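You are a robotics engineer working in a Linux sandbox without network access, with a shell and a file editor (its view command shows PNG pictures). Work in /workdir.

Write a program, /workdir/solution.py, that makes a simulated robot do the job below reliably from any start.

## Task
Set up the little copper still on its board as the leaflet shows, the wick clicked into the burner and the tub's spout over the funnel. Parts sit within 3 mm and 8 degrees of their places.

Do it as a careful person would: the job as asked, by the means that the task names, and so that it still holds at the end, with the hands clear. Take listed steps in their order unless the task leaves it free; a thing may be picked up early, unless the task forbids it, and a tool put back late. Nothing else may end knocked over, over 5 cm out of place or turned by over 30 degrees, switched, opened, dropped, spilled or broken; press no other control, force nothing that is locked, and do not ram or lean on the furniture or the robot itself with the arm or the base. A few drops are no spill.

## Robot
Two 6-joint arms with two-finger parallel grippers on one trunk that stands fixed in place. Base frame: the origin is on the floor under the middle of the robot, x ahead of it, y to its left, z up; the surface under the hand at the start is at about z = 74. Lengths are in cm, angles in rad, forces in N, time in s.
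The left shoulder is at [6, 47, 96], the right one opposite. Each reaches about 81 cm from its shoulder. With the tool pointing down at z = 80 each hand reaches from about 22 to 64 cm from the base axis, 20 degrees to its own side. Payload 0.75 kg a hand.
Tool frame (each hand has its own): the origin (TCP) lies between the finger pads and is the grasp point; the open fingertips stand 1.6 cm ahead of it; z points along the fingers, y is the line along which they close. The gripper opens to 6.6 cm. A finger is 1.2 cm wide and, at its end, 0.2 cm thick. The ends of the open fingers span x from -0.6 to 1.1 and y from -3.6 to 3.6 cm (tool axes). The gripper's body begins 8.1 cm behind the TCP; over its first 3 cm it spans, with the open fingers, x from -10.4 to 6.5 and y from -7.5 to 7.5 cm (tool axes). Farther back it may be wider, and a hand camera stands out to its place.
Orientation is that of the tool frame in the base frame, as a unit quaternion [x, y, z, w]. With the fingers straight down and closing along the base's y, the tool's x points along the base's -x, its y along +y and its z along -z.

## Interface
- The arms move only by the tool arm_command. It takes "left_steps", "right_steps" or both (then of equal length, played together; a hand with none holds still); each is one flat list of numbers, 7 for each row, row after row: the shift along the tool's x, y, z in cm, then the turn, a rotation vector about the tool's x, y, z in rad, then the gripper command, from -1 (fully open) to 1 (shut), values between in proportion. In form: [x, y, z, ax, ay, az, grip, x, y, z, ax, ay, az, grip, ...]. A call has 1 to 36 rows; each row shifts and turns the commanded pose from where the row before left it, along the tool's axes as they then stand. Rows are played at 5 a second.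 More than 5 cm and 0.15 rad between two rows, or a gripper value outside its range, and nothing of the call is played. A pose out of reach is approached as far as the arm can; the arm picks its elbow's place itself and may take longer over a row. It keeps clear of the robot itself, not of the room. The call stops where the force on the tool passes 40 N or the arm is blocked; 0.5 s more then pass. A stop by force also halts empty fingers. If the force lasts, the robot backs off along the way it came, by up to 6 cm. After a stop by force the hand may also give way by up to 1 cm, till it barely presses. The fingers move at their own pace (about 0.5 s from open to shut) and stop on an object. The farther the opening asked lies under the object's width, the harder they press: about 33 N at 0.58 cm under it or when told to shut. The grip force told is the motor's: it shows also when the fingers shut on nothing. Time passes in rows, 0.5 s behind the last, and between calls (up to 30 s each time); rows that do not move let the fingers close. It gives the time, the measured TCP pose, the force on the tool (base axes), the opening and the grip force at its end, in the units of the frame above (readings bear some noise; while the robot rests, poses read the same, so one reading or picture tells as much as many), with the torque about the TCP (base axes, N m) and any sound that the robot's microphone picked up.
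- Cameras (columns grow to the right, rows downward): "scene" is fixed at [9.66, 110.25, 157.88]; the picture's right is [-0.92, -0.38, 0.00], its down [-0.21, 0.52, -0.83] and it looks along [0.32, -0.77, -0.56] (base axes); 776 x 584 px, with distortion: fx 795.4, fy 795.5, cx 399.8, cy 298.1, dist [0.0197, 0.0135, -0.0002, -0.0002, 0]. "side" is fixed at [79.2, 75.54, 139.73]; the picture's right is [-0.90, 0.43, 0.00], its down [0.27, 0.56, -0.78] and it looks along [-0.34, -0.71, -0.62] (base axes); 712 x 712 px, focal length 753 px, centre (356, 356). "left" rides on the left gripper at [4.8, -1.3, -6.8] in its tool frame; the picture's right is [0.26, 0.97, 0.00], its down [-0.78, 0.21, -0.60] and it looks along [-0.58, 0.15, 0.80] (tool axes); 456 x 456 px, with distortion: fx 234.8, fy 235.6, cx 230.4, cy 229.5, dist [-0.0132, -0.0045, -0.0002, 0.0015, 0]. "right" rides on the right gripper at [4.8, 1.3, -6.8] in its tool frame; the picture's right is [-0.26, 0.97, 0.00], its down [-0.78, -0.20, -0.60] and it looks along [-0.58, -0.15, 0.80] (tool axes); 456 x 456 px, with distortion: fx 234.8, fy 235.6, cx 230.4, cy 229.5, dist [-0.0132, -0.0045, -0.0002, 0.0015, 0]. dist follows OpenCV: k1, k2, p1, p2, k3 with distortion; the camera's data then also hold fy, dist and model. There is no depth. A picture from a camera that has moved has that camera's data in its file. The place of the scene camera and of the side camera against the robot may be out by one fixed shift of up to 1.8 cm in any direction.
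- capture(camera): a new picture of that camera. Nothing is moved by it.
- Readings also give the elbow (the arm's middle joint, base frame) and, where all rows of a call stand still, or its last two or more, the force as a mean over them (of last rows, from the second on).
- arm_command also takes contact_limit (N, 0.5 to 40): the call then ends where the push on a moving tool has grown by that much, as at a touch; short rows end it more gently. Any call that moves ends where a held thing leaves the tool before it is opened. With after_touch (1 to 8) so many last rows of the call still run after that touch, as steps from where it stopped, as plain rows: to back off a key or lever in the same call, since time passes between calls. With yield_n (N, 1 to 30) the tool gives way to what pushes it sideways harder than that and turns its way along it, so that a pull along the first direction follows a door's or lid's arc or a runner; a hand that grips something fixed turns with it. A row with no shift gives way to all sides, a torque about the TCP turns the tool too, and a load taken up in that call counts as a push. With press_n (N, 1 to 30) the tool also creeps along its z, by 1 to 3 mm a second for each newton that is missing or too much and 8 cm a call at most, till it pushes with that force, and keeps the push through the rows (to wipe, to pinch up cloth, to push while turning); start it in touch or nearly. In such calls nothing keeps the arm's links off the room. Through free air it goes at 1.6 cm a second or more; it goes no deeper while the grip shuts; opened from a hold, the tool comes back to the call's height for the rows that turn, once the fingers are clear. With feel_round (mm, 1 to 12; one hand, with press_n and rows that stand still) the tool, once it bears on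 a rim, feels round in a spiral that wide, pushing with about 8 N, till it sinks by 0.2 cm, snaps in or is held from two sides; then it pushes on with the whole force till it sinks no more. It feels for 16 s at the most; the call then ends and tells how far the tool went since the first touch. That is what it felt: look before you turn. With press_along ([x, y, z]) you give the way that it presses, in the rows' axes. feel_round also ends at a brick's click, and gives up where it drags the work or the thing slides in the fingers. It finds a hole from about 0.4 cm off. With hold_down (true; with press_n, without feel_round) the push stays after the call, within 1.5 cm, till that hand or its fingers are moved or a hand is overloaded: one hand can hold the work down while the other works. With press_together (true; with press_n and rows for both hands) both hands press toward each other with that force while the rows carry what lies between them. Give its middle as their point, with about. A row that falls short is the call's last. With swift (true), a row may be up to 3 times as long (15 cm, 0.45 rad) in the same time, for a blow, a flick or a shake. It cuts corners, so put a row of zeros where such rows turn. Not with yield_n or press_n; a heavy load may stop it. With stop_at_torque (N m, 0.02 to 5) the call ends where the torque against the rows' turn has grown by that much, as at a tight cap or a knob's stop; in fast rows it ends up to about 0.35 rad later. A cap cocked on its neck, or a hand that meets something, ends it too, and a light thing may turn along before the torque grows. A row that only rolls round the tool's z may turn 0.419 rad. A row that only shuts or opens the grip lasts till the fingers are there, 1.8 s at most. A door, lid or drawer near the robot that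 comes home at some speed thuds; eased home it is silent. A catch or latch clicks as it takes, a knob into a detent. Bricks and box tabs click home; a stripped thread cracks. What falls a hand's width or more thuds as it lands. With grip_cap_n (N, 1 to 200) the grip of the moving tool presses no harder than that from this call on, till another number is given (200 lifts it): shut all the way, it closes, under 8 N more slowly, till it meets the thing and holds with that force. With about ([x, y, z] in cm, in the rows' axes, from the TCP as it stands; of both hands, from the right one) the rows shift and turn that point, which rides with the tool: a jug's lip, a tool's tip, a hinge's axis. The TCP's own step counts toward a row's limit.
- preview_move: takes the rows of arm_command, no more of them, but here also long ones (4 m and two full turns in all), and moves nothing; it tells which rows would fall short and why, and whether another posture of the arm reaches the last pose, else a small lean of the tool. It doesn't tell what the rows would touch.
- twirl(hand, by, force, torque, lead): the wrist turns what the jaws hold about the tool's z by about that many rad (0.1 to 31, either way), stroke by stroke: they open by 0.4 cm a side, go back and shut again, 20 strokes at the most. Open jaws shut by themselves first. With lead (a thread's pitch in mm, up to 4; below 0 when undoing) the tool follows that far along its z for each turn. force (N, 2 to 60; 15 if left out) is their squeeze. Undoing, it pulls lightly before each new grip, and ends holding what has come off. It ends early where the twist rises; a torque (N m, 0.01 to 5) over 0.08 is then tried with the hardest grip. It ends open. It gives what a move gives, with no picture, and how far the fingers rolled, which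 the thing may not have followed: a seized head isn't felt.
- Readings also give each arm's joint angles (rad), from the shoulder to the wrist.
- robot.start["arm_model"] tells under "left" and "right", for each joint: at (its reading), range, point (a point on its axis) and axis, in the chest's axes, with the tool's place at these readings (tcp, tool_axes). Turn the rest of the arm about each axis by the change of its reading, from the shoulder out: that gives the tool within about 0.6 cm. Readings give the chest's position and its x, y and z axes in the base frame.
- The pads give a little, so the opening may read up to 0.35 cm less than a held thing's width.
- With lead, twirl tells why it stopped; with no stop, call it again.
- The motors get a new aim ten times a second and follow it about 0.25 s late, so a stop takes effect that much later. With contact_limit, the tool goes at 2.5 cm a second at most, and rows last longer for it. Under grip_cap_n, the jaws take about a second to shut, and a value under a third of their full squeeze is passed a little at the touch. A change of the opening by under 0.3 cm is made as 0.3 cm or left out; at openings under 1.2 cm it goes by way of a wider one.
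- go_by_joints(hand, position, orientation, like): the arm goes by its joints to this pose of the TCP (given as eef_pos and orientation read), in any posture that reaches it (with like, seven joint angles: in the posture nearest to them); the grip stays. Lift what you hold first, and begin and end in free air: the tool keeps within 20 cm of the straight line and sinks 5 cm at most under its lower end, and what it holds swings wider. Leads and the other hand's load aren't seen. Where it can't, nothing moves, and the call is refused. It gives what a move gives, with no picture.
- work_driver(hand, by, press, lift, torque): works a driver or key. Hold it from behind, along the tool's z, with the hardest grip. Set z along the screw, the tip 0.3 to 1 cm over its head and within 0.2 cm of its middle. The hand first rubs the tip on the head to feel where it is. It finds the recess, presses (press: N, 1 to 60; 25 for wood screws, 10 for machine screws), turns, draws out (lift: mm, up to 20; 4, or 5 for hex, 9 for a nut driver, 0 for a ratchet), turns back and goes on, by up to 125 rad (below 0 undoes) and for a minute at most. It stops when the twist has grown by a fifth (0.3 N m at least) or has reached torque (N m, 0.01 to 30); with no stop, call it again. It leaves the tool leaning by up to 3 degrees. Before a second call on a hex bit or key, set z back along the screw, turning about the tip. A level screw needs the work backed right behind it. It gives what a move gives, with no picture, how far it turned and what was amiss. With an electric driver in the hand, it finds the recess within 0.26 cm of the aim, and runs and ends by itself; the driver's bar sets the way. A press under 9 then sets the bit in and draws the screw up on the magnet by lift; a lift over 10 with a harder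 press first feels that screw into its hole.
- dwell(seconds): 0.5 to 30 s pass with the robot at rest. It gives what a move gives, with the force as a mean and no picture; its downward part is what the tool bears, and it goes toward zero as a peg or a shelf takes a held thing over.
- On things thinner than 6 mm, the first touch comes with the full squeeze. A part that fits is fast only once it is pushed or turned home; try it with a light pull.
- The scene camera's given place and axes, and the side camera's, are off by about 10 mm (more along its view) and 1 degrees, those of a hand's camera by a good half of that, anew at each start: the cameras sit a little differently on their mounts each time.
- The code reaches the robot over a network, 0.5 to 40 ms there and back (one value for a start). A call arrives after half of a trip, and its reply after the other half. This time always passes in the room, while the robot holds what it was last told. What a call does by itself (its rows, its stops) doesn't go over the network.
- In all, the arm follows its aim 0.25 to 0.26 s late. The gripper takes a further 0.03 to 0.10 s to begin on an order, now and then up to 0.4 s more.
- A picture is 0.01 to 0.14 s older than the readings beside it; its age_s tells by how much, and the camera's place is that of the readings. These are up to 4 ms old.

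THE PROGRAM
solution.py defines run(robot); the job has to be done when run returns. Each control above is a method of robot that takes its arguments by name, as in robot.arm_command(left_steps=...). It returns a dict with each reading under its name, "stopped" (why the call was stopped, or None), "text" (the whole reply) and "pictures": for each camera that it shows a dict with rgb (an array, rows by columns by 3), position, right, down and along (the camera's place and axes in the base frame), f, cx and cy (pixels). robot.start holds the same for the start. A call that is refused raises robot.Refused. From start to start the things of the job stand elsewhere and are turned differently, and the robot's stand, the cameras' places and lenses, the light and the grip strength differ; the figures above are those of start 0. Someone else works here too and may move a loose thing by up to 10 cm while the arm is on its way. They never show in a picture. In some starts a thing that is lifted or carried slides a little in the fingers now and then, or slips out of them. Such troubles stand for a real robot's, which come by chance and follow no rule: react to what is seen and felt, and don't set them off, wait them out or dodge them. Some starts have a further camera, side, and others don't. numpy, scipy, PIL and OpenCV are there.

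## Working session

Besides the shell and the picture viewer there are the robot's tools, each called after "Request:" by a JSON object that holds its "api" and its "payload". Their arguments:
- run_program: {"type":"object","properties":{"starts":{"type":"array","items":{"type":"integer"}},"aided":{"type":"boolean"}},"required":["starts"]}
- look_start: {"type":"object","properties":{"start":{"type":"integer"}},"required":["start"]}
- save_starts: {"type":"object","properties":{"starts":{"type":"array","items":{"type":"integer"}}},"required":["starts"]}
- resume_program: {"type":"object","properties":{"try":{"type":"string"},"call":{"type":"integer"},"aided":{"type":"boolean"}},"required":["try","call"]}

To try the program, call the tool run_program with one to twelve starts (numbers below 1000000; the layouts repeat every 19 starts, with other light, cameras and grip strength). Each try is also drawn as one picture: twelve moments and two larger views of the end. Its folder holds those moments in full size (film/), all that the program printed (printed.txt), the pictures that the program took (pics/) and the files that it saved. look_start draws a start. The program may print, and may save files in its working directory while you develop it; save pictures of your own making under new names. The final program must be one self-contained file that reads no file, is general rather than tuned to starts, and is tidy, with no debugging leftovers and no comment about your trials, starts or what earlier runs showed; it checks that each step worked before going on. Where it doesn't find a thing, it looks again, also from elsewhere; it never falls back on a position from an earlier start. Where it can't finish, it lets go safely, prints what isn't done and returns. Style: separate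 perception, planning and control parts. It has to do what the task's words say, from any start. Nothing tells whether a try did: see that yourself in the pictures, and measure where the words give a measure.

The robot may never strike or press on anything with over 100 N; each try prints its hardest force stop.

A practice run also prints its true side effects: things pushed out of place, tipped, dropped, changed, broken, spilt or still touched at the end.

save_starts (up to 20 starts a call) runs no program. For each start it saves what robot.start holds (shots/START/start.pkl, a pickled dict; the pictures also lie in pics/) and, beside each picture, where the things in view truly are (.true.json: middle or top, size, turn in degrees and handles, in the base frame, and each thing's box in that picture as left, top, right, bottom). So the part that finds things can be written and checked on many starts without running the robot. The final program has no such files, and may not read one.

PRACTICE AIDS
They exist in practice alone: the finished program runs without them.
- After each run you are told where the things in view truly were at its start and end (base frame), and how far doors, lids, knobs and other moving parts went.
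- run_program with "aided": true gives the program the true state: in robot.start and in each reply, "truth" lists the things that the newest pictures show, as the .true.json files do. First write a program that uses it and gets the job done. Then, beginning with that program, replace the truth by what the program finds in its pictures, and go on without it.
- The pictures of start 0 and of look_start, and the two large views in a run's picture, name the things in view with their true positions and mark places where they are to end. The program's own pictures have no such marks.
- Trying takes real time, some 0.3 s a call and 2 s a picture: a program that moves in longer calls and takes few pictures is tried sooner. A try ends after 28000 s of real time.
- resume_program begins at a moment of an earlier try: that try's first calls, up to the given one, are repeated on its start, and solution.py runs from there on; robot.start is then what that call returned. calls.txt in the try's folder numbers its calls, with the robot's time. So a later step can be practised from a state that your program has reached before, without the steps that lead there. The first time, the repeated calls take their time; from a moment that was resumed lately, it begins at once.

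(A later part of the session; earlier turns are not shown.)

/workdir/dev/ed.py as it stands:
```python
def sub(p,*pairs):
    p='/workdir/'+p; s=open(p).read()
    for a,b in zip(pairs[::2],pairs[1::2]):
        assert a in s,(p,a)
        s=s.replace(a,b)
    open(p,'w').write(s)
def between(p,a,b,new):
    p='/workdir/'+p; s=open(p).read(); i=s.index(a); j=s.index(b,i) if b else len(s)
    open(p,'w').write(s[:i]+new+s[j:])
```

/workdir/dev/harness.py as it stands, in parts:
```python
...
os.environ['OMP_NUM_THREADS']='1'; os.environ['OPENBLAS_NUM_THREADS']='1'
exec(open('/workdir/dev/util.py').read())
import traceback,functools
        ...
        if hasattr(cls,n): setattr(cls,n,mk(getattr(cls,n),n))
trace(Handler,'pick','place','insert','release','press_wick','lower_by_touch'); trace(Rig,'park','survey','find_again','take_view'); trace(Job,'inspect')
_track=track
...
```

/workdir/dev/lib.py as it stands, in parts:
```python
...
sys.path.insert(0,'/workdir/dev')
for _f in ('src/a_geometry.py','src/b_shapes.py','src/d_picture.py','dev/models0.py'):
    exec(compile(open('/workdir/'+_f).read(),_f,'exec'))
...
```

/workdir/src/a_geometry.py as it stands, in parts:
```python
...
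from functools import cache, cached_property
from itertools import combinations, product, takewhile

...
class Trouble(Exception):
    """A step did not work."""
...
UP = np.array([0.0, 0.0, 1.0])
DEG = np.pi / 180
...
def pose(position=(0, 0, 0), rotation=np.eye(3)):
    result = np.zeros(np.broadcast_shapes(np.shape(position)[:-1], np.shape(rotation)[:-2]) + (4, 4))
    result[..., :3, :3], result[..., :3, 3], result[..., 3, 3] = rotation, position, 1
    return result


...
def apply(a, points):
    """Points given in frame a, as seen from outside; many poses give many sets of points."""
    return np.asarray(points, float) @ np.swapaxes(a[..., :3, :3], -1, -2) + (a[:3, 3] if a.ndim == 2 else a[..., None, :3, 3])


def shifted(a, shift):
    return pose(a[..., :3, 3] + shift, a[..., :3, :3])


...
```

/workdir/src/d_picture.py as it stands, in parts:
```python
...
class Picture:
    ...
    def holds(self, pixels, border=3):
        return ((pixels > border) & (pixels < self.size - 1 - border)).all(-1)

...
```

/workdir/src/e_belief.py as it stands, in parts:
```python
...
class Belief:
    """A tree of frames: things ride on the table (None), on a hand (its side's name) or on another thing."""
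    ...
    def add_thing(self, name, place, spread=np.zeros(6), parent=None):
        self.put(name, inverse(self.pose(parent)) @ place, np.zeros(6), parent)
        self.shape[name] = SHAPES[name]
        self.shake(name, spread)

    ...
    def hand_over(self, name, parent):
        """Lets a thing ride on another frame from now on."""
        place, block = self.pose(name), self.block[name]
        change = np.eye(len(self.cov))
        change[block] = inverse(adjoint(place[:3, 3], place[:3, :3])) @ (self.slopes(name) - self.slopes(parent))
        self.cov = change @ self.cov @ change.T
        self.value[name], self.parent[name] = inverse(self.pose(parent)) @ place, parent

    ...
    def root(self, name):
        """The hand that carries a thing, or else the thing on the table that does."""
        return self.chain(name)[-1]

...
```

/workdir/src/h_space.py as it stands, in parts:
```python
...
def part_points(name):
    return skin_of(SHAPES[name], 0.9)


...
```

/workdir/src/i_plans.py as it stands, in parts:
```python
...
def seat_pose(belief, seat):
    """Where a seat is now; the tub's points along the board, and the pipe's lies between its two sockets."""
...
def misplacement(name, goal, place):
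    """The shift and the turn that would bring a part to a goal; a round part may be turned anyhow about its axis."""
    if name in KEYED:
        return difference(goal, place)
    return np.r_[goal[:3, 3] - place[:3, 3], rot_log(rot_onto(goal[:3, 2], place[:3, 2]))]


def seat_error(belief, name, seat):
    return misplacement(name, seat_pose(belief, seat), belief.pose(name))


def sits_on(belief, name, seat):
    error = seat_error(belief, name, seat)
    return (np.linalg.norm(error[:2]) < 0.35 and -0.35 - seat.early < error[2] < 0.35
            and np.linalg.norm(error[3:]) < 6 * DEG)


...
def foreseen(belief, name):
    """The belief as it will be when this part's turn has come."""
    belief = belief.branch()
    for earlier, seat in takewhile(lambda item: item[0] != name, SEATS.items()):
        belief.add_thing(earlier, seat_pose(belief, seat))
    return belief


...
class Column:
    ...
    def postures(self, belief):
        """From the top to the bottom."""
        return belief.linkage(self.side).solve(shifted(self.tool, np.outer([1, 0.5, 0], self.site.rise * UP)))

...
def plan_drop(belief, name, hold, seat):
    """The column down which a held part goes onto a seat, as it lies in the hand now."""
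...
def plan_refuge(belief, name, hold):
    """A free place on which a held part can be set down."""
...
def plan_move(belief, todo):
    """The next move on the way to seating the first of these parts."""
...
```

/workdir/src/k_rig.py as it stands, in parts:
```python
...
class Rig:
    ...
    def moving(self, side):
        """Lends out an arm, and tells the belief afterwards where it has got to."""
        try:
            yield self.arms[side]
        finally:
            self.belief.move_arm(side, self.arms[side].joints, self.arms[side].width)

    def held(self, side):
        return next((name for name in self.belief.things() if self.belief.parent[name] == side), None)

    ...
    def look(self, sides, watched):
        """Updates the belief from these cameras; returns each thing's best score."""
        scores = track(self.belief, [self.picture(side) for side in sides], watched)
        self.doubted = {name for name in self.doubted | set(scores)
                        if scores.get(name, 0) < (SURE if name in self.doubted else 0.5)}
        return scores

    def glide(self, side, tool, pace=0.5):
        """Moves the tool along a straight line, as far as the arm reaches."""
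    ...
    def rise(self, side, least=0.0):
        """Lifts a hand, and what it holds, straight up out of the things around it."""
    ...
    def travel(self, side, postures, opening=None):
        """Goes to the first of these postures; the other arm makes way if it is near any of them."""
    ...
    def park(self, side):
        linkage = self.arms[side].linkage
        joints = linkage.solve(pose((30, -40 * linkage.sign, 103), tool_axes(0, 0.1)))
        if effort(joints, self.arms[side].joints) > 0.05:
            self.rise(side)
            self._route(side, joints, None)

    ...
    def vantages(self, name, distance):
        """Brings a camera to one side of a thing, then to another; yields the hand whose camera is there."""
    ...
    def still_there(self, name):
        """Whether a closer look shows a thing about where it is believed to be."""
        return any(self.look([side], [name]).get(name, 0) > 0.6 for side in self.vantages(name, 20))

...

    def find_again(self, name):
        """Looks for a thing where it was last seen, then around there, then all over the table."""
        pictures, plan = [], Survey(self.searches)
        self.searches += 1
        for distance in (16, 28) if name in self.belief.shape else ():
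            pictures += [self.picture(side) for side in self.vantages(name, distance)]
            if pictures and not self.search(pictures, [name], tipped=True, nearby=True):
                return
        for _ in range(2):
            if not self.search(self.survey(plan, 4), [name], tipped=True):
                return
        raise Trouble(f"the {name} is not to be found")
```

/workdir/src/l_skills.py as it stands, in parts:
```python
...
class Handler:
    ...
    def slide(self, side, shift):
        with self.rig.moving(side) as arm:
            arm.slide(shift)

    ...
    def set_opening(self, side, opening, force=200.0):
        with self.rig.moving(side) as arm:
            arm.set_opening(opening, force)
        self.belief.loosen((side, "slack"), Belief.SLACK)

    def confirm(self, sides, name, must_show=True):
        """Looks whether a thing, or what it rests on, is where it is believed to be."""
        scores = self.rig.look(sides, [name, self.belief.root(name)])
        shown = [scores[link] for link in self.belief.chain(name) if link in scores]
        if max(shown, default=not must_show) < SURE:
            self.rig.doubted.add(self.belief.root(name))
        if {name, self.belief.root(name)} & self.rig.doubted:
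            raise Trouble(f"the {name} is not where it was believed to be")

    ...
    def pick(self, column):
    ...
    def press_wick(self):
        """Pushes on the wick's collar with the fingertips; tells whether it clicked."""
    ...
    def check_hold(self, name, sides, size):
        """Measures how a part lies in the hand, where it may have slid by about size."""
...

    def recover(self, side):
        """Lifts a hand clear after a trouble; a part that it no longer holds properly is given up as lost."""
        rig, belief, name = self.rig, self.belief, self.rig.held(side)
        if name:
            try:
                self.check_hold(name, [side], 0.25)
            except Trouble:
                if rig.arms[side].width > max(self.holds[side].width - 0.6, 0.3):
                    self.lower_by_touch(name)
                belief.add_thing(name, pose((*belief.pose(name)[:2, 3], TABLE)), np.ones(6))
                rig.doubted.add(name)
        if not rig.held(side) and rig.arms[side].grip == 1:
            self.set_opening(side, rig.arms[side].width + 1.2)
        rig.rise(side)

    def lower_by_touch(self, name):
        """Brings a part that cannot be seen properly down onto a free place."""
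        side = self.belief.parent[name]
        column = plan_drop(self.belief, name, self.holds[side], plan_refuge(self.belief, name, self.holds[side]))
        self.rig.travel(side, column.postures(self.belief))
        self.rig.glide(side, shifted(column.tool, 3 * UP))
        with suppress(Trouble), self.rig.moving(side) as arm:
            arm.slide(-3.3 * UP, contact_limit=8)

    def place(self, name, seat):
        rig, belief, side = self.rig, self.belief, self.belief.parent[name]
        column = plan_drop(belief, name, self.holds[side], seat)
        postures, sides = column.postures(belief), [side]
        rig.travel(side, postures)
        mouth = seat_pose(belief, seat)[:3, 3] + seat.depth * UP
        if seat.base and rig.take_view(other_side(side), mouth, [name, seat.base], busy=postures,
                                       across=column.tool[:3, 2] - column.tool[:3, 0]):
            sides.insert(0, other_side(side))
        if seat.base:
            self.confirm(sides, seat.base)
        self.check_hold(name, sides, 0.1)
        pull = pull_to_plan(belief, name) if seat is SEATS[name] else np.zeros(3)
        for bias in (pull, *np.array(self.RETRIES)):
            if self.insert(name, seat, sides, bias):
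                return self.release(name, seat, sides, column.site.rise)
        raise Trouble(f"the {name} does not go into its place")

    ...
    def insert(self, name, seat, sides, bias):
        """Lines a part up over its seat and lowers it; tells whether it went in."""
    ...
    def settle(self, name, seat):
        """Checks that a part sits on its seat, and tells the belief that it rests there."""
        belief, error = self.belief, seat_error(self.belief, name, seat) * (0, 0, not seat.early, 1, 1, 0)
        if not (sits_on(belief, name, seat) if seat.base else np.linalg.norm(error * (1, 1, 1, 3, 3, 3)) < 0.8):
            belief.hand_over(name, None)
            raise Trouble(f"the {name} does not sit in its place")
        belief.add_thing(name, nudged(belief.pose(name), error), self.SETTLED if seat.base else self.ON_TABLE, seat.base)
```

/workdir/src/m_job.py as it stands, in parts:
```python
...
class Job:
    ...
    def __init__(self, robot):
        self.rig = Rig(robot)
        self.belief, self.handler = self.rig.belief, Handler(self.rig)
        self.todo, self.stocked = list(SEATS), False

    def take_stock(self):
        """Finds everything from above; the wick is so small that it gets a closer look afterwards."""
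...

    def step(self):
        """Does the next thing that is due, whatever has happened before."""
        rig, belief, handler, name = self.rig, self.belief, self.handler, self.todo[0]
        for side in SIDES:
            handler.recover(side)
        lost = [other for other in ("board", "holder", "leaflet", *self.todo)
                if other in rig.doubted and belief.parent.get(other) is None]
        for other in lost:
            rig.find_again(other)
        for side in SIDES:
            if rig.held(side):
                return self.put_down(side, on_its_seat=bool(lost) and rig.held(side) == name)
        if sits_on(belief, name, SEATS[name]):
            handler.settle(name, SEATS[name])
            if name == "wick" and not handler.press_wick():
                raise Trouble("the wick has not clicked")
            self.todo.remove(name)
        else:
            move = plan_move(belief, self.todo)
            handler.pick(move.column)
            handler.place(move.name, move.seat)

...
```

```bash
cd /workdir && python - <<'E'
import sys; sys.path.insert(0,'/workdir/dev')
from ed import *
sub('src/l_skills.py','''        if max(shown, default=not must_show) < SURE:
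            self.rig.doubted.add(self.belief.root(name))
        if {name, self.belief.root(name)} & self.rig.doubted:
            raise''','''        if max(shown, default=not must_show) < SURE:
            self.rig.doubted.add(self.belief.root(name))
        if self.belief.root(name) in self.rig.doubted or scores.get(name, 1) < 0.5:
            raise''','"""Looks whether a thing, or what it rests on, is where it is believed to be."""','"""Looks whether a thing, and what it rests on, are where they are believed to be."""')
between('src/l_skills.py','    def recover(','    def place(','''    def recover(self, side):
        """Lifts a hand clear after a trouble; a part that it no longer holds properly is given up."""
        rig, name = self.rig, self.rig.held(side)
        if name:
            try:
                self.check_hold(name, [side], 0.25)
            except Trouble:
                self.give_up(name)
        if not rig.held(side) and rig.arms[side].grip == 1:
            self.set_opening(side, rig.arms[side].width + 1.2)
        rig.rise(side)

    def give_up(self, name):
        """Lowers a part that may still be in the fingers onto a free place by touch, and counts it as lost."""
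        rig, belief, side = self.rig, self.belief, self.belief.parent[name]
        hold = self.holds[side]
        if rig.arms[side].width > (hold.wall / 3 or hold.radius - 0.3):
            with suppress(Trouble):
                column = plan_drop(belief, name, hold, plan_refuge(belief, name, hold))
                rig.travel(side, column.postures(belief))
                rig.glide(side, shifted(column.tool, 3 * UP))
            gap = apply(belief.pose(name), part_points(name))[:, 2].min() - TABLE
            with suppress(Trouble), rig.moving(side) as arm:
                arm.slide(-(gap + 0.3) * UP, contact_limit=8)
        belief.add_thing(name, belief.pose(name), np.ones(6))
        rig.doubted.add(name)

''')
between('src/m_job.py','    def step(self)',None,'''    def review(self):
        """Takes a closer look at the part last done, and at the next one's base, if they look wrong."""
        done = [name for name in SEATS if name not in self.todo and name != "wick"]
        for name in done:
            if name in self.rig.doubted and name in (done[-1], SEATS[self.todo[0]].base):
                if self.rig.still_there(name) and sits_on(self.belief, name, SEATS[name]):
                    self.rig.doubted.discard(name)
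                else:
                    self.belief.hand_over(name, None)
                    self.rig.doubted.add(name)
                    self.todo.insert(0, name)

    def step(self):
        """Does the next thing that is due, whatever has happened before."""
        rig, belief, handler = self.rig, self.belief, self.handler
        for side in SIDES:
            handler.recover(side)
        lost = rig.find_lost(("board", "holder", "leaflet"))
        self.review()
        lost += rig.find_lost(self.todo)
        name = self.todo[0]
        for side in SIDES:
            if rig.held(side):
                return self.put_down(side, on_its_seat=bool(lost) and rig.held(side) == name)
        if sits_on(belief, name, SEATS[name]):
            handler.settle(name, SEATS[name])
            if name == "wick":
                self.click_wick()
            self.todo.remove(name)
        else:
            move = plan_move(belief, self.todo)
            handler.pick(move.column)
            handler.place(move.name, move.seat)

    def put_down(self, side, on_its_seat=False):
        name = self.rig.held(side)
        self.handler.place(name, SEATS[name] if on_its_seat else plan_refuge(self.belief, name, self.handler.holds[side]))

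    def click_wick(self):
        if not self.handler.press_wick():
            self.silent_presses += 1
            if self.silent_presses < 3:
                raise Trouble("the wick has not clicked")
            print("Not sure: the wick was pressed hard, but no click was heard")

    def inspect(self):
        """Looks the finished still over from both ends."""
        watched, scores = ["boiler", "helmet", "flask", "funnel", "tub", "pipe", "thermometer"], {}
        for target in ("thermometer", "funnel"):
            for side in islice(self.rig.vantages(target, 26), 1):
                for name, score in self.rig.look([side], watched).items():
                    scores[name] = max(score, scores.get(name, 0))
        for name in watched + ["spout"]:
            if scores.get(name, 1) < 0.5 or (name in SEATS and not sits_on(self.belief, name, SEATS[name])):
                print(f"Not sure: the {name} does not seem to be in its place any more")

    def clear_hands(self):
        """Sets down what the hands still hold, and takes them away."""
        for side in SIDES:
            with suppress(Trouble):
                if self.rig.held(side):
                    self.put_down(side)
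            if self.rig.held(side):
                self.handler.give_up(self.rig.held(side))
            with suppress(Trouble):
                self.handler.recover(side)
        for side in SIDES * 2:
            with suppress(Trouble):
                self.rig.park(side)

    def run(self):
        troubles = 0
        for _ in range(self.MOST_STEPS):
            if not self.todo or troubles > self.MOST_TROUBLES:
                break
            try:
                self.step() if self.stocked else self.take_stock()
            except Trouble as trouble:
                troubles += 1
                print("Trying again:", trouble)
        with suppress(Trouble):
            if not self.todo:
                self.inspect()
        self.clear_hands()
        print("Not done: " + ", ".join(self.todo) if self.todo else "The still is set up.")


def run(robot):
    Job(robot).run()
''')
sub('src/m_job.py','self.todo, self.stocked = list(SEATS), False','self.todo, self.stocked, self.silent_presses = list(SEATS), False, 0')
sub('src/a_geometry.py','combinations, product','combinations, islice, product')
sub('src/k_rig.py','''    def find_again(self''','''    def find_lost(self, names):
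        """Finds those of these things again that are in doubt and stand on the table; returns them."""
        lost = [name for name in names if name in self.doubted and self.belief.parent.get(name) is None]
        for name in lost:
            self.find_again(name)
        return lost

    def find_again(self''')
sub('dev/harness.py',"'lower_by_touch')","'give_up')","'take_view');","'take_view','still_there');")
E
cat >> dev/harness.py <<'E'
_look=Rig.look; SEEN={}
def look_(s,*a):
    r=_look(s,*a); SEEN.update(G['truth']); pickle.dump(SEEN,open('truth.pkl','wb')); return r
Rig.look=look_
E
cat > dev/ev.py <<'E'
# errors of the parts against the board's plan and against their bases; python dev/ev.py RUN...
exec(open('/workdir/dev/util.py').read())
def judge(T):
    B=Belief(); out=[]
    for n,p in T.items(): B.add_thing(n,p)
    for n,s in SEATS.items():
        if n not in T: out.append(n[:3]+' ??'); continue
        ideal=seat_pose(foreseen(B,n),s); e=misplacement(n,ideal,T[n]); r=seat_error(B,n,s)
        a,b,t=np.linalg.norm(e[:3]),np.linalg.norm(r[:3]),np.linalg.norm(e[3:])/DEG
        out.append('%s%s %.0f/%.0f'%('**' if max(a,b)>.26 or t>5 else '',n[:3],100*a,100*b)+(' %.0f°'%t if t>2 else ''))
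    return ' '.join(out)
if __name__=='__main__':
  for run in sys.argv[1:]:
    print(run,judge(pickle.load(open(f'/workdir/runs/{run}/truth.pkl','rb'))))
E
cat > solution.py <<'E'
exec(open('/workdir/dev/harness.py').read())
@guarded
def run(robot):
    job=Job(robot); job.MOST_TROUBLES=6
    job.run()
E
python -c "exec(open('/workdir/dev/harness.py').read())"; df -h /workdir | tail -1; du -sh runs
```

```text
/dev/vda        252G  6.3G   75G   8% /
4.5G	runs
```

Request:
{"api": "run_program", "payload": {"starts": [3,16,10,11], "aided": true}}

```text
start 3: the program ran to its end; ended at 1096 s after 1024 calls; force stops 0; side effects: none; picture: runs/032_start3/film.png
truly, at the start (base frame, cm): still board middle [46.2, 2.2, 75.5], turned 87.0 degrees; spirit burner middle [34.5, 42.6, 75.3], turned 109.0 degrees; iron trivet middle [37.0, 28.2, 77.1], turned 94.0 degrees; copper boiler middle [55.7, 28.3, 78.4], turned 155.0 degrees; mash sieve middle [38.9, 51.4, 75.6], turned -25.0 degrees; copper helmet middle [58.9, 45.3, 77.3], turned 161.0 degrees; oak pillar middle [49.4, -27.7, 78.3], turned -178.0 degrees; cooling tub middle [35.9, -45.5, 77.9], turned 120.0 degrees; copper coil middle [64.8, -25.3, 78.2], turned 86.0 degrees; swan neck pipe middle [30.7, 0.0, 79.5], turned -87.0 degrees; dial thermometer middle [62.8, 13.2, 75.7], turned -31.0 degrees; blue flask middle [40.5, -20.2, 76.8], turned 79.0 degrees; small funnel middle [49.4, -18.6, 75.5], turned -101.0 degrees; wick plug middle [62.8, 4.2, 75.0], turned 1.0 degrees; pipe holder middle [30.5, 3.0, 76.5], turned -87.0 degrees
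truly, at the end (base frame, cm): still board middle [46.2, 2.1, 75.5], turned 87.0 degrees; spirit burner middle [45.7, -5.9, 76.7], turned 169.0 degrees; iron trivet middle [45.8, -5.9, 78.5], turned 125.0 degrees; copper boiler middle [45.7, -6.0, 85.4], turned 79.0 degrees; mash sieve middle [45.6, -6.0, 89.9], turned -176.0 degrees; copper helmet middle [45.7, -6.0, 92.3], turned 61.0 degrees; oak pillar middle [46.4, 6.1, 79.6], turned -116.0 degrees; cooling tub middle [46.6, 8.3, 87.1], turned 86.0 degrees; copper coil middle [46.6, 6.1, 88.5], turned 149.0 degrees; swan neck pipe middle [46.1, 0.1, 96.0], turned 85.0 degrees; dial thermometer middle [45.9, -2.3, 100.6], turned -37.0 degrees; blue flask middle [46.8, 13.5, 78.2], turned 170.0 degrees; small funnel middle [46.8, 13.6, 81.4], turned 72.0 degrees; wick plug middle [45.7, -5.9, 78.4], turned 85.0 degrees
Trying again: the right arm stopped: stopped in row 11 (right hand): the held thing left the tool; the commanded pose is now the measured one
The still is set up.

start 16: the program ran to its end; ended at 198 s after 143 calls; force stops 0; side effects: none; picture: runs/032_start16/film.png
truly, at the start (base frame, cm): still board middle [56.6, 9.8, 75.5], turned 116.0 degrees; spirit burner middle [49.4, 48.5, 75.3], turned -119.0 degrees; iron trivet middle [35.4, 35.7, 77.1], turned -172.0 degrees; copper boiler middle [56.8, 35.4, 78.4], turned 86.0 degrees; mash sieve middle [41.2, 54.3, 75.6], turned 139.0 degrees; copper helmet middle [58.6, 55.5, 77.3], turned -107.0 degrees; oak pillar middle [54.5, -35.0, 78.3], turned -109.0 degrees; cooling tub middle [63.8, -17.0, 77.9], turned 111.0 degrees; copper coil middle [43.1, -30.6, 78.2], turned -119.0 degrees; swan neck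 pipe middle [37.8, 3.4, 79.5], turned -83.0 degrees; dial thermometer middle [38.6, 14.1, 76.5], turned 94.0 degrees; blue flask middle [45.1, -20.5, 76.8], turned -9.0 degrees; small funnel middle [47.8, -12.6, 75.5], turned 135.0 degrees; wick plug middle [68.3, 31.7, 75.0], turned 155.0 degrees; pipe holder middle [37.4, 6.4, 76.5], turned -83.0 degrees
truly, at the end (base frame, cm): still board middle [56.6, 9.8, 75.5], turned 116.0 degrees; spirit burner middle [59.9, 2.7, 76.7], turned 147.0 degrees; iron trivet middle [35.4, 35.7, 77.1], turned -172.0 degrees; copper boiler middle [54.0, 39.6, 78.4], turned 94.0 degrees; mash sieve middle [41.2, 54.3, 75.6], turned 139.0 degrees; copper helmet middle [58.6, 55.5, 77.3], turned -107.0 degrees; oak pillar middle [54.5, -35.0, 78.3], turned -109.0 degrees; cooling tub middle [63.8, -17.0, 77.9], turned 111.0 degrees; copper coil middle [43.1, -30.6, 78.2], turned -119.0 degrees; swan neck pipe middle [37.8, 3.4, 79.5], turned -83.0 degrees; dial thermometer middle [38.6, 14.1, 76.5], turned 94.0 degrees; blue flask middle [45.1, -20.5, 76.8], turned -9.0 degrees; small funnel middle [47.8, -12.6, 75.5], turned 135.0 degrees; wick plug middle [68.6, 31.6, 75.0], turned 66.0 degrees; pipe holder middle [37.4, 6.4, 76.5], turned -83.0 degrees
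Trying again: the wick cannot be set down there as it is held
Trying again: there is no place to set the wick down
Trying again: there is no place to set the wick down
Trying again: there is no place to set the wick down
Trying again: there is no place to set the wick down
Trying again: there is no place to set the wick down
Trying again: there is no place to set the wick down
Not done: wick, trivet, boiler, sieve, helmet, flask, funnel, pillar, tub, coil, pipe, thermometer

start 10: the program ran to its end; ended at 826 s after 795 calls; force stops 0; side effects: none; picture: runs/032_start10/film.png
truly, at the start (base frame, cm): still board middle [48.6, 8.0, 75.5], turned -90.0 degrees; spirit burner middle [41.3, 49.7, 75.3], turned 104.0 degrees; iron trivet middle [42.6, 33.5, 77.1], turned -126.0 degrees; copper boiler middle [58.6, 35.2, 78.4], turned 23.0 degrees; mash sieve middle [33.8, 52.5, 75.6], turned 131.0 degrees; copper helmet middle [58.4, 48.1, 77.3], turned -113.0 degrees; oak pillar middle [33.8, -31.9, 78.3], turned -6.0 degrees; cooling tub middle [63.6, -20.3, 77.9], turned -28.0 degrees; copper coil middle [62.2, -5.2, 78.2], turned -173.0 degrees; swan neck pipe middle [29.8, -4.7, 79.5], turned -86.0 degrees; dial thermometer middle [28.8, 7.3, 77.0], turned -86.0 degrees; blue flask middle [36.9, -23.8, 76.8], turned -61.0 degrees; small funnel middle [51.9, -12.7, 75.5], turned -171.0 degrees; wick plug middle [37.9, 15.5, 75.0], turned -137.0 degrees; pipe holder middle [29.5, -1.6, 76.5], turned -86.0 degrees; leaflet middle [78.3, 16.7, 87.3], turned -94.0 degrees
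truly, at the end (base frame, cm): still board middle [48.6, 8.0, 75.5], turned -90.0 degrees; spirit burner middle [48.6, 16.0, 76.7], turned 8.0 degrees; iron trivet middle [48.5, 15.9, 78.5], turned -180.0 degrees; copper boiler middle [48.5, 15.9, 85.4], turned -6.0 degrees; mash sieve middle [48.5, 15.9, 89.9], turned 11.0 degrees; copper helmet middle [48.4, 15.9, 92.3], turned -152.0 degrees; oak pillar middle [48.5, 4.1, 79.6], turned 106.0 degrees; cooling tub middle [48.4, 2.0, 87.1], turned -91.0 degrees; copper coil middle [48.5, 4.0, 88.5], turned -166.0 degrees; swan neck pipe middle [48.5, 9.9, 96.0], turned -89.0 degrees; dial thermometer middle [48.4, 12.3, 100.6], turned -11.0 degrees; blue flask middle [48.4, -3.5, 78.2], turned 5.0 degrees; small funnel middle [48.3, -3.5, 81.4], turned -137.0 degrees; wick plug middle [48.6, 16.0, 78.4], turned -167.0 degrees
The still is set up.

start 11: the program ran to its end; ended at 735 s after 615 calls; force stops 0; side effects: none; picture: runs/032_start11/film.png
truly, at the start (base frame, cm): still board middle [48.8, 11.5, 75.5], turned -92.0 degrees; spirit burner middle [40.0, 64.8, 75.3], turned -32.0 degrees; iron trivet middle [44.9, 51.7, 77.1], turned 173.0 degrees; copper boiler middle [48.1, 36.8, 78.4], turned -97.0 degrees; mash sieve middle [62.8, 37.0, 75.6], turned -137.0 degrees; copper helmet middle [62.0, 14.0, 77.3], turned 40.0 degrees; oak pillar middle [61.2, -24.9, 78.3], turned 24.0 degrees; cooling tub middle [54.2, -10.6, 77.9], turned 9.0 degrees; copper coil middle [40.1, -8.5, 78.2], turned -91.0 degrees; swan neck pipe middle [29.4, 9.8, 79.5], turned -96.0 degrees; dial thermometer middle [29.9, 23.5, 76.5], turned -69.0 degrees; blue flask middle [36.1, -16.9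, 76.8], turned 116.0 degrees; small funnel middle [35.6, -31.9, 75.5], turned -109.0 degrees; wick plug middle [36.7, 29.9, 75.0], turned 101.0 degrees; pipe holder middle [29.7, 12.9, 76.5], turned -96.0 degrees
truly, at the end (base frame, cm): still board middle [48.8, 11.5, 75.5], turned -92.0 degrees; spirit burner middle [49.0, 19.4, 76.7], turned -134.0 degrees; iron trivet middle [49.0, 19.4, 78.5], turned 84.0 degrees; copper boiler middle [49.0, 19.4, 85.4], turned -131.0 degrees; mash sieve middle [49.0, 19.4, 89.9], turned -161.0 degrees; copper helmet middle [49.1, 19.3, 92.3], turned 6.0 degrees; oak pillar middle [48.6, 7.5, 79.7], turned 17.0 degrees; cooling tub middle [64.6, -10.7, 76.7], turned 3.0 degrees; copper coil middle [40.1, -8.5, 78.2], turned -91.0 degrees; swan neck pipe middle [29.4, 9.8, 79.5], turned -96.0 degrees; dial thermometer middle [29.9, 23.5, 76.5], turned -69.0 degrees; blue flask middle [48.3, 0.0, 78.2], turned 63.0 degrees; small funnel middle [48.3, 0.0, 81.4], turned -146.0 degrees; wick plug middle [49.0, 19.4, 78.4], turned -142.0 degrees; pipe holder middle [29.7, 12.9, 76.5], turned -96.0 degrees
Trying again: the flask is not where it was believed to be
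Trying again: the tub cannot be set down there as it is held
Trying again: the right arm stopped: stopped in row 4 (right hand): the held thing left the tool; the commanded pose is now the measured one
Trying again: no hand can bring the tub to its place
Trying again: no hand can bring the tub to its place
Trying again: no hand can bring the tub to its place
Trying again: no hand can bring the tub to its place
Not done: tub, coil, pipe, thermometer
```

```bash
cd /workdir && wc -l src/*.py && cat solution.py && ls runs | tail -20
```

```text
   140 src/a_geometry.py
   173 src/b_shapes.py
   249 src/c_parts.py
   167 src/d_picture.py
   146 src/e_belief.py
   132 src/f_tracker.py
   243 src/g_finder.py
   138 src/h_space.py
   368 src/i_plans.py
   132 src/j_arm.py
   166 src/k_rig.py
   228 src/l_skills.py
   116 src/m_job.py
  2398 total
exec(open('/workdir/dev/harness.py').read())
@guarded
def run(robot):
    job=Job(robot); job.MOST_TROUBLES=6
    job.run()
025_start4
026_start16
027_start12
028_start0
028_start12
028_start17
028_start7
029_start12
029_start17
029_start2
029_start7
030_start7
031_start12
031_start17
031_start2
031_start7
032_start10
032_start11
032_start16
032_start3
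```

```bash
cd /workdir && cat src/l_skills.py
```

```text
# =====================================================================================
# Control: taking a part, setting it down and pressing the wick home
# =====================================================================================


class Handler:
    SETTLED = (0.07, 0.07, 0.02, 0.004, 0.004, 0.03)
    ON_TABLE = (0.3, 0.3, 0.02, 0.004, 0.004, 0.05)
    HIGH = 0.25
    RETRIES = [(0, 0, 0), (0.1, 0, 0), (-0.1, 0, 0), (0, 0.1, 0), (0, -0.1, 0)]

    def __init__(self, rig):
        self.rig, self.belief, self.holds = rig, rig.belief, {}

    def inch(self, side, step, tip=(0, 0, 0), tolerance=0.045):
        with self.rig.moving(side) as arm:
            arm.inch(step, tip, tolerance)

    def slide(self, side, shift):
        with self.rig.moving(side) as arm:
            arm.slide(shift)

    def lift(self, side, height):
        self.rig.glide(side, shifted(self.belief.pose(side), height * UP), 0.12)

    def set_opening(self, side, opening, force=200.0):
        with self.rig.moving(side) as arm:
            arm.set_opening(opening, force)
        self.belief.loosen((side, "slack"), Belief.SLACK)

    def confirm(self, sides, name, must_show=True):
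        """Looks whether a thing, and what it rests on, are where they are believed to be."""
        scores = self.rig.look(sides, [name, self.belief.root(name)])
        shown = [scores[link] for link in self.belief.chain(name) if link in scores]
        if max(shown, default=not must_show) < SURE:
            self.rig.doubted.add(self.belief.root(name))
        if self.belief.root(name) in self.rig.doubted or scores.get(name, 1) < 0.5:
            raise Trouble(f"the {name} is not where it was believed to be")

    def approach(self, column):
        """Brings the open fingers to about a centimetre over their hold, looking all the way."""
        rig, belief, side, site = self.rig, self.belief, column.side, column.site
        rig.travel(side, column.postures(belief), site.hold.approach_opening)
        for height in ((site.rise + HOVER) / 2, HOVER):
            self.confirm([side], site.name, must_show=False)
            if np.linalg.norm(belief.pose(site.name)[:3, 3] - site.place[:3, 3]) > 1.5:
                raise Trouble(f"the {site.name} has moved")
            rig.glide(side, shifted(column.tool_now(belief), height * UP))
        self.confirm([side], site.name)
        for attempt in range(3):
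            step = difference(shifted(column.tool_now(belief), (1.2 - 0.2 * attempt) * UP), belief.pose(side))
            if attempt == 0 or np.linalg.norm(step[:2]) > 0.1:
                self.inch(side, step * np.repeat([1, attempt == 0], 3), tolerance=0.08)
                self.confirm([side], site.name)

    def pick(self, column):
        rig, belief, side, name, hold = self.rig, self.belief, column.side, column.site.name, column.site.hold
        self.approach(column)
        for _ in range(3):
            height = belief.pose(side)[2, 3] - column.tool_now(belief)[2, 3]
            if height > 0.08:
                self.slide(side, -height * UP)
                rig.look([side], [name])
        self.set_opening(side, 0, hold.force)
        if not -0.45 < rig.arms[side].width - hold.width < 0.3:
            self.set_opening(side, hold.approach_opening)
            rig.doubted.add(name)
            raise Trouble(f"the fingers did not close on the {name} as they should")
        self.holds[side] = hold
        belief.hand_over(name, side)
        jolt(belief, name, 0.1)
        self.lift(side, HOVER)
        self.check_hold(name, [side], 0.1)
        rig.rise(side, column.site.rise - HOVER)

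    def press_wick(self):
        """Pushes on the wick's collar with the fingertips; tells whether it clicked."""
        column = plan_press(self.belief)
        self.approach(column)
        self.set_opening(column.side, WICK_ASTRIDE.width)
        with self.rig.moving(column.side) as arm:
            clicked = arm.press_until_click()
        self.belief.loosen((column.side, "slack"), Belief.SLACK)
        for name in self.belief.chain("wick"):
            jolt(self.belief, name, 0.05)
        return clicked

    def check_hold(self, name, sides, size):
        """Measures how a part lies in the hand, where it may have slid by about size."""
        belief, side = self.belief, self.belief.parent[name]
        hold = self.holds[side]
        jolt(belief, name, size)
        scores = self.rig.look(sides, [name])
        seen = scores.get(name, 0) >= SURE and (name != "tub" or scores.get("spout", 1) > 0.6)
        pads = apply(inverse(belief.value[name]), grid([0.19], (-hold.width / 2, hold.width / 2), [1.3]))
        between = np.min([solid.distance(apply(inverse(solid.place), pads)) for solid in SHAPES[name]], 0).max() < 0.4
        if not (seen and between and self.rig.arms[side].width > hold.width - 0.6):
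            raise Trouble(f"the {name} has slipped")

    def recover(self, side):
        """Lifts a hand clear after a trouble; a part that it no longer holds properly is given up."""
        rig, name = self.rig, self.rig.held(side)
        if name:
            try:
                self.check_hold(name, [side], 0.25)
            except Trouble:
                self.give_up(name)
        if not rig.held(side) and rig.arms[side].grip == 1:
            self.set_opening(side, rig.arms[side].width + 1.2)
        rig.rise(side)

    def give_up(self, name):
        """Lowers a part that may still be in the fingers onto a free place by touch, and counts it as lost."""
        rig, belief, side = self.rig, self.belief, self.belief.parent[name]
        hold = self.holds[side]
        if rig.arms[side].width > (hold.wall / 3 or hold.radius - 0.3):
            with suppress(Trouble):
                column = plan_drop(belief, name, hold, plan_refuge(belief, name, hold))
                rig.travel(side, column.postures(belief))
                rig.glide(side, shifted(column.tool, 3 * UP))
            gap = apply(belief.pose(name), part_points(name))[:, 2].min() - TABLE
            with suppress(Trouble), rig.moving(side) as arm:
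                arm.slide(-(gap + 0.3) * UP, contact_limit=8)
        belief.add_thing(name, belief.pose(name), np.ones(6))
        rig.doubted.add(name)

    def place(self, name, seat):
        rig, belief, side = self.rig, self.belief, self.belief.parent[name]
        column = plan_drop(belief, name, self.holds[side], seat)
        postures, sides = column.postures(belief), [side]
        rig.travel(side, postures)
        mouth = seat_pose(belief, seat)[:3, 3] + seat.depth * UP
        if seat.base and rig.take_view(other_side(side), mouth, [name, seat.base], busy=postures,
                                       across=column.tool[:3, 2] - column.tool[:3, 0]):
            sides.insert(0, other_side(side))
        if seat.base:
            self.confirm(sides, seat.base)
        self.check_hold(name, sides, 0.1)
        pull = pull_to_plan(belief, name) if seat is SEATS[name] else np.zeros(3)
        for bias in (pull, *np.array(self.RETRIES)):
            if self.insert(name, seat, sides, bias):
                return self.release(name, seat, sides, column.site.rise)
        raise Trouble(f"the {name} does not go into its place")

    def lacking(self, name, seat, goal):
        """The shift that would bring a held part to an offset from its seat."""
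        return seat_error(self.belief, name, seat)[:3] + goal

    def steer(self, name, seat, sides, goal, turn=False):
        """Brings a held part to an offset from its seat, through free air, and looks."""
        belief, side = self.belief, self.belief.parent[name]
        step = seat_error(belief, name, seat) + np.r_[goal, 0, 0, 0]
        step[3:] *= turn and np.linalg.norm(step[3:]) > (0.008 if name == "pipe" else 0.015)
        tool = nudged(belief.pose(name), step) @ inverse(belief.value[name])
        if goal[2] > seat.depth + 2:
            self.rig.glide(side, tool)
        else:
            move = difference(tool, belief.pose(side)) * np.repeat([1, step[3:].any()], 3)
            self.inch(side, move, belief.value[name][:3, 3], 0.1 if turn else 0.045)
        jolt(belief, name, 0.02)
        self.rig.look(sides, [name])

    def lower(self, name, seat, sides, goal, caught=False):
        """Lowers a held part toward an offset from its seat, where it may touch, and looks.

        A part that has caught on a rim is led a little past the middle, to make up for the joints' friction.
        """
        belief, side = self.belief, self.belief.parent[name]
        shift = self.lacking(name, seat, goal)
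        if caught:
            shift = np.r_[shift[:2] + min(np.linalg.norm(shift[:2]), 0.08) * unit(shift[:2]), 0.6 * shift[2]]
        self.slide(side, shift if caught or np.linalg.norm(shift[:2]) > 0.12 else shift * UP)
        jolt(belief, name, 0.06)
        belief.loosen((side, "slack"), 0.5 * Belief.SLACK)
        for support in belief.chain(seat.base):
            jolt(belief, support, 0.02)
        self.rig.look(sides, [name])

    def insert(self, name, seat, sides, bias):
        """Lines a part up over its seat and lowers it; tells whether it went in."""
        self.steer(name, seat, sides, bias + (seat.depth + HOVER) * UP, turn=True)
        self.steer(name, seat, sides, bias + (seat.depth + 1.3) * UP, turn=True)
        for gap in (0.6, 0.5, 0.4, 0.35, 0.3):
            self.steer(name, seat, sides, bias + (seat.depth + gap) * UP)
            if np.linalg.norm(self.lacking(name, seat, bias)[:2]) < (0.06 if seat.base else 0.3):
                break
        if seat.base is None:
            return self.touch_down(name, seat, sides)
        end = seat.early or -0.15
        for height in [*np.arange(seat.depth - 0.5, end + 0.4, -1.5), end]:
            for attempt in range(3):
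                self.lower(name, seat, sides, bias + height * UP, caught=attempt > 0)
                if -self.lacking(name, seat, 0)[2] < max(height, 0) + self.HIGH:
                    break
            else:
                return False
        return True

    def touch_down(self, name, seat, sides):
        """Lowers a part onto the table until it sinks no more."""
        self.lower(name, seat, sides, -0.15 * UP)
        for _ in range(5):
            height = -self.lacking(name, seat, 0)[2]
            self.lower(name, seat, sides, (height - 0.35) * UP)
            if height + self.lacking(name, seat, 0)[2] < 0.12:
                return height < 0.8
        return False

    def release(self, name, seat, sides, rise):
        belief, side = self.belief, self.belief.parent[name]
        belief.hand_over(name, seat.base)
        self.set_opening(side, self.holds[side].release_opening)
        belief.shake(name, (0.1, 0.1, 0.1 + seat.early / 2, 0.025, 0.025, 0.025))
        self.rig.look(sides, [name])
        self.lift(side, HOVER)
        jolt(belief, name, 0.05)
        self.confirm(sides, name)
        self.rig.rise(side, rise - HOVER)
        self.settle(name, seat)

    def settle(self, name, seat):
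        """Checks that a part sits on its seat, and tells the belief that it rests there."""
        belief, error = self.belief, seat_error(self.belief, name, seat) * (0, 0, not seat.early, 1, 1, 0)
        if not (sits_on(belief, name, seat) if seat.base else np.linalg.norm(error * (1, 1, 1, 3, 3, 3)) < 0.8):
            belief.hand_over(name, None)
            raise Trouble(f"the {name} does not sit in its place")
        belief.add_thing(name, nudged(belief.pose(name), error), self.SETTLED if seat.base else self.ON_TABLE, seat.base)
```

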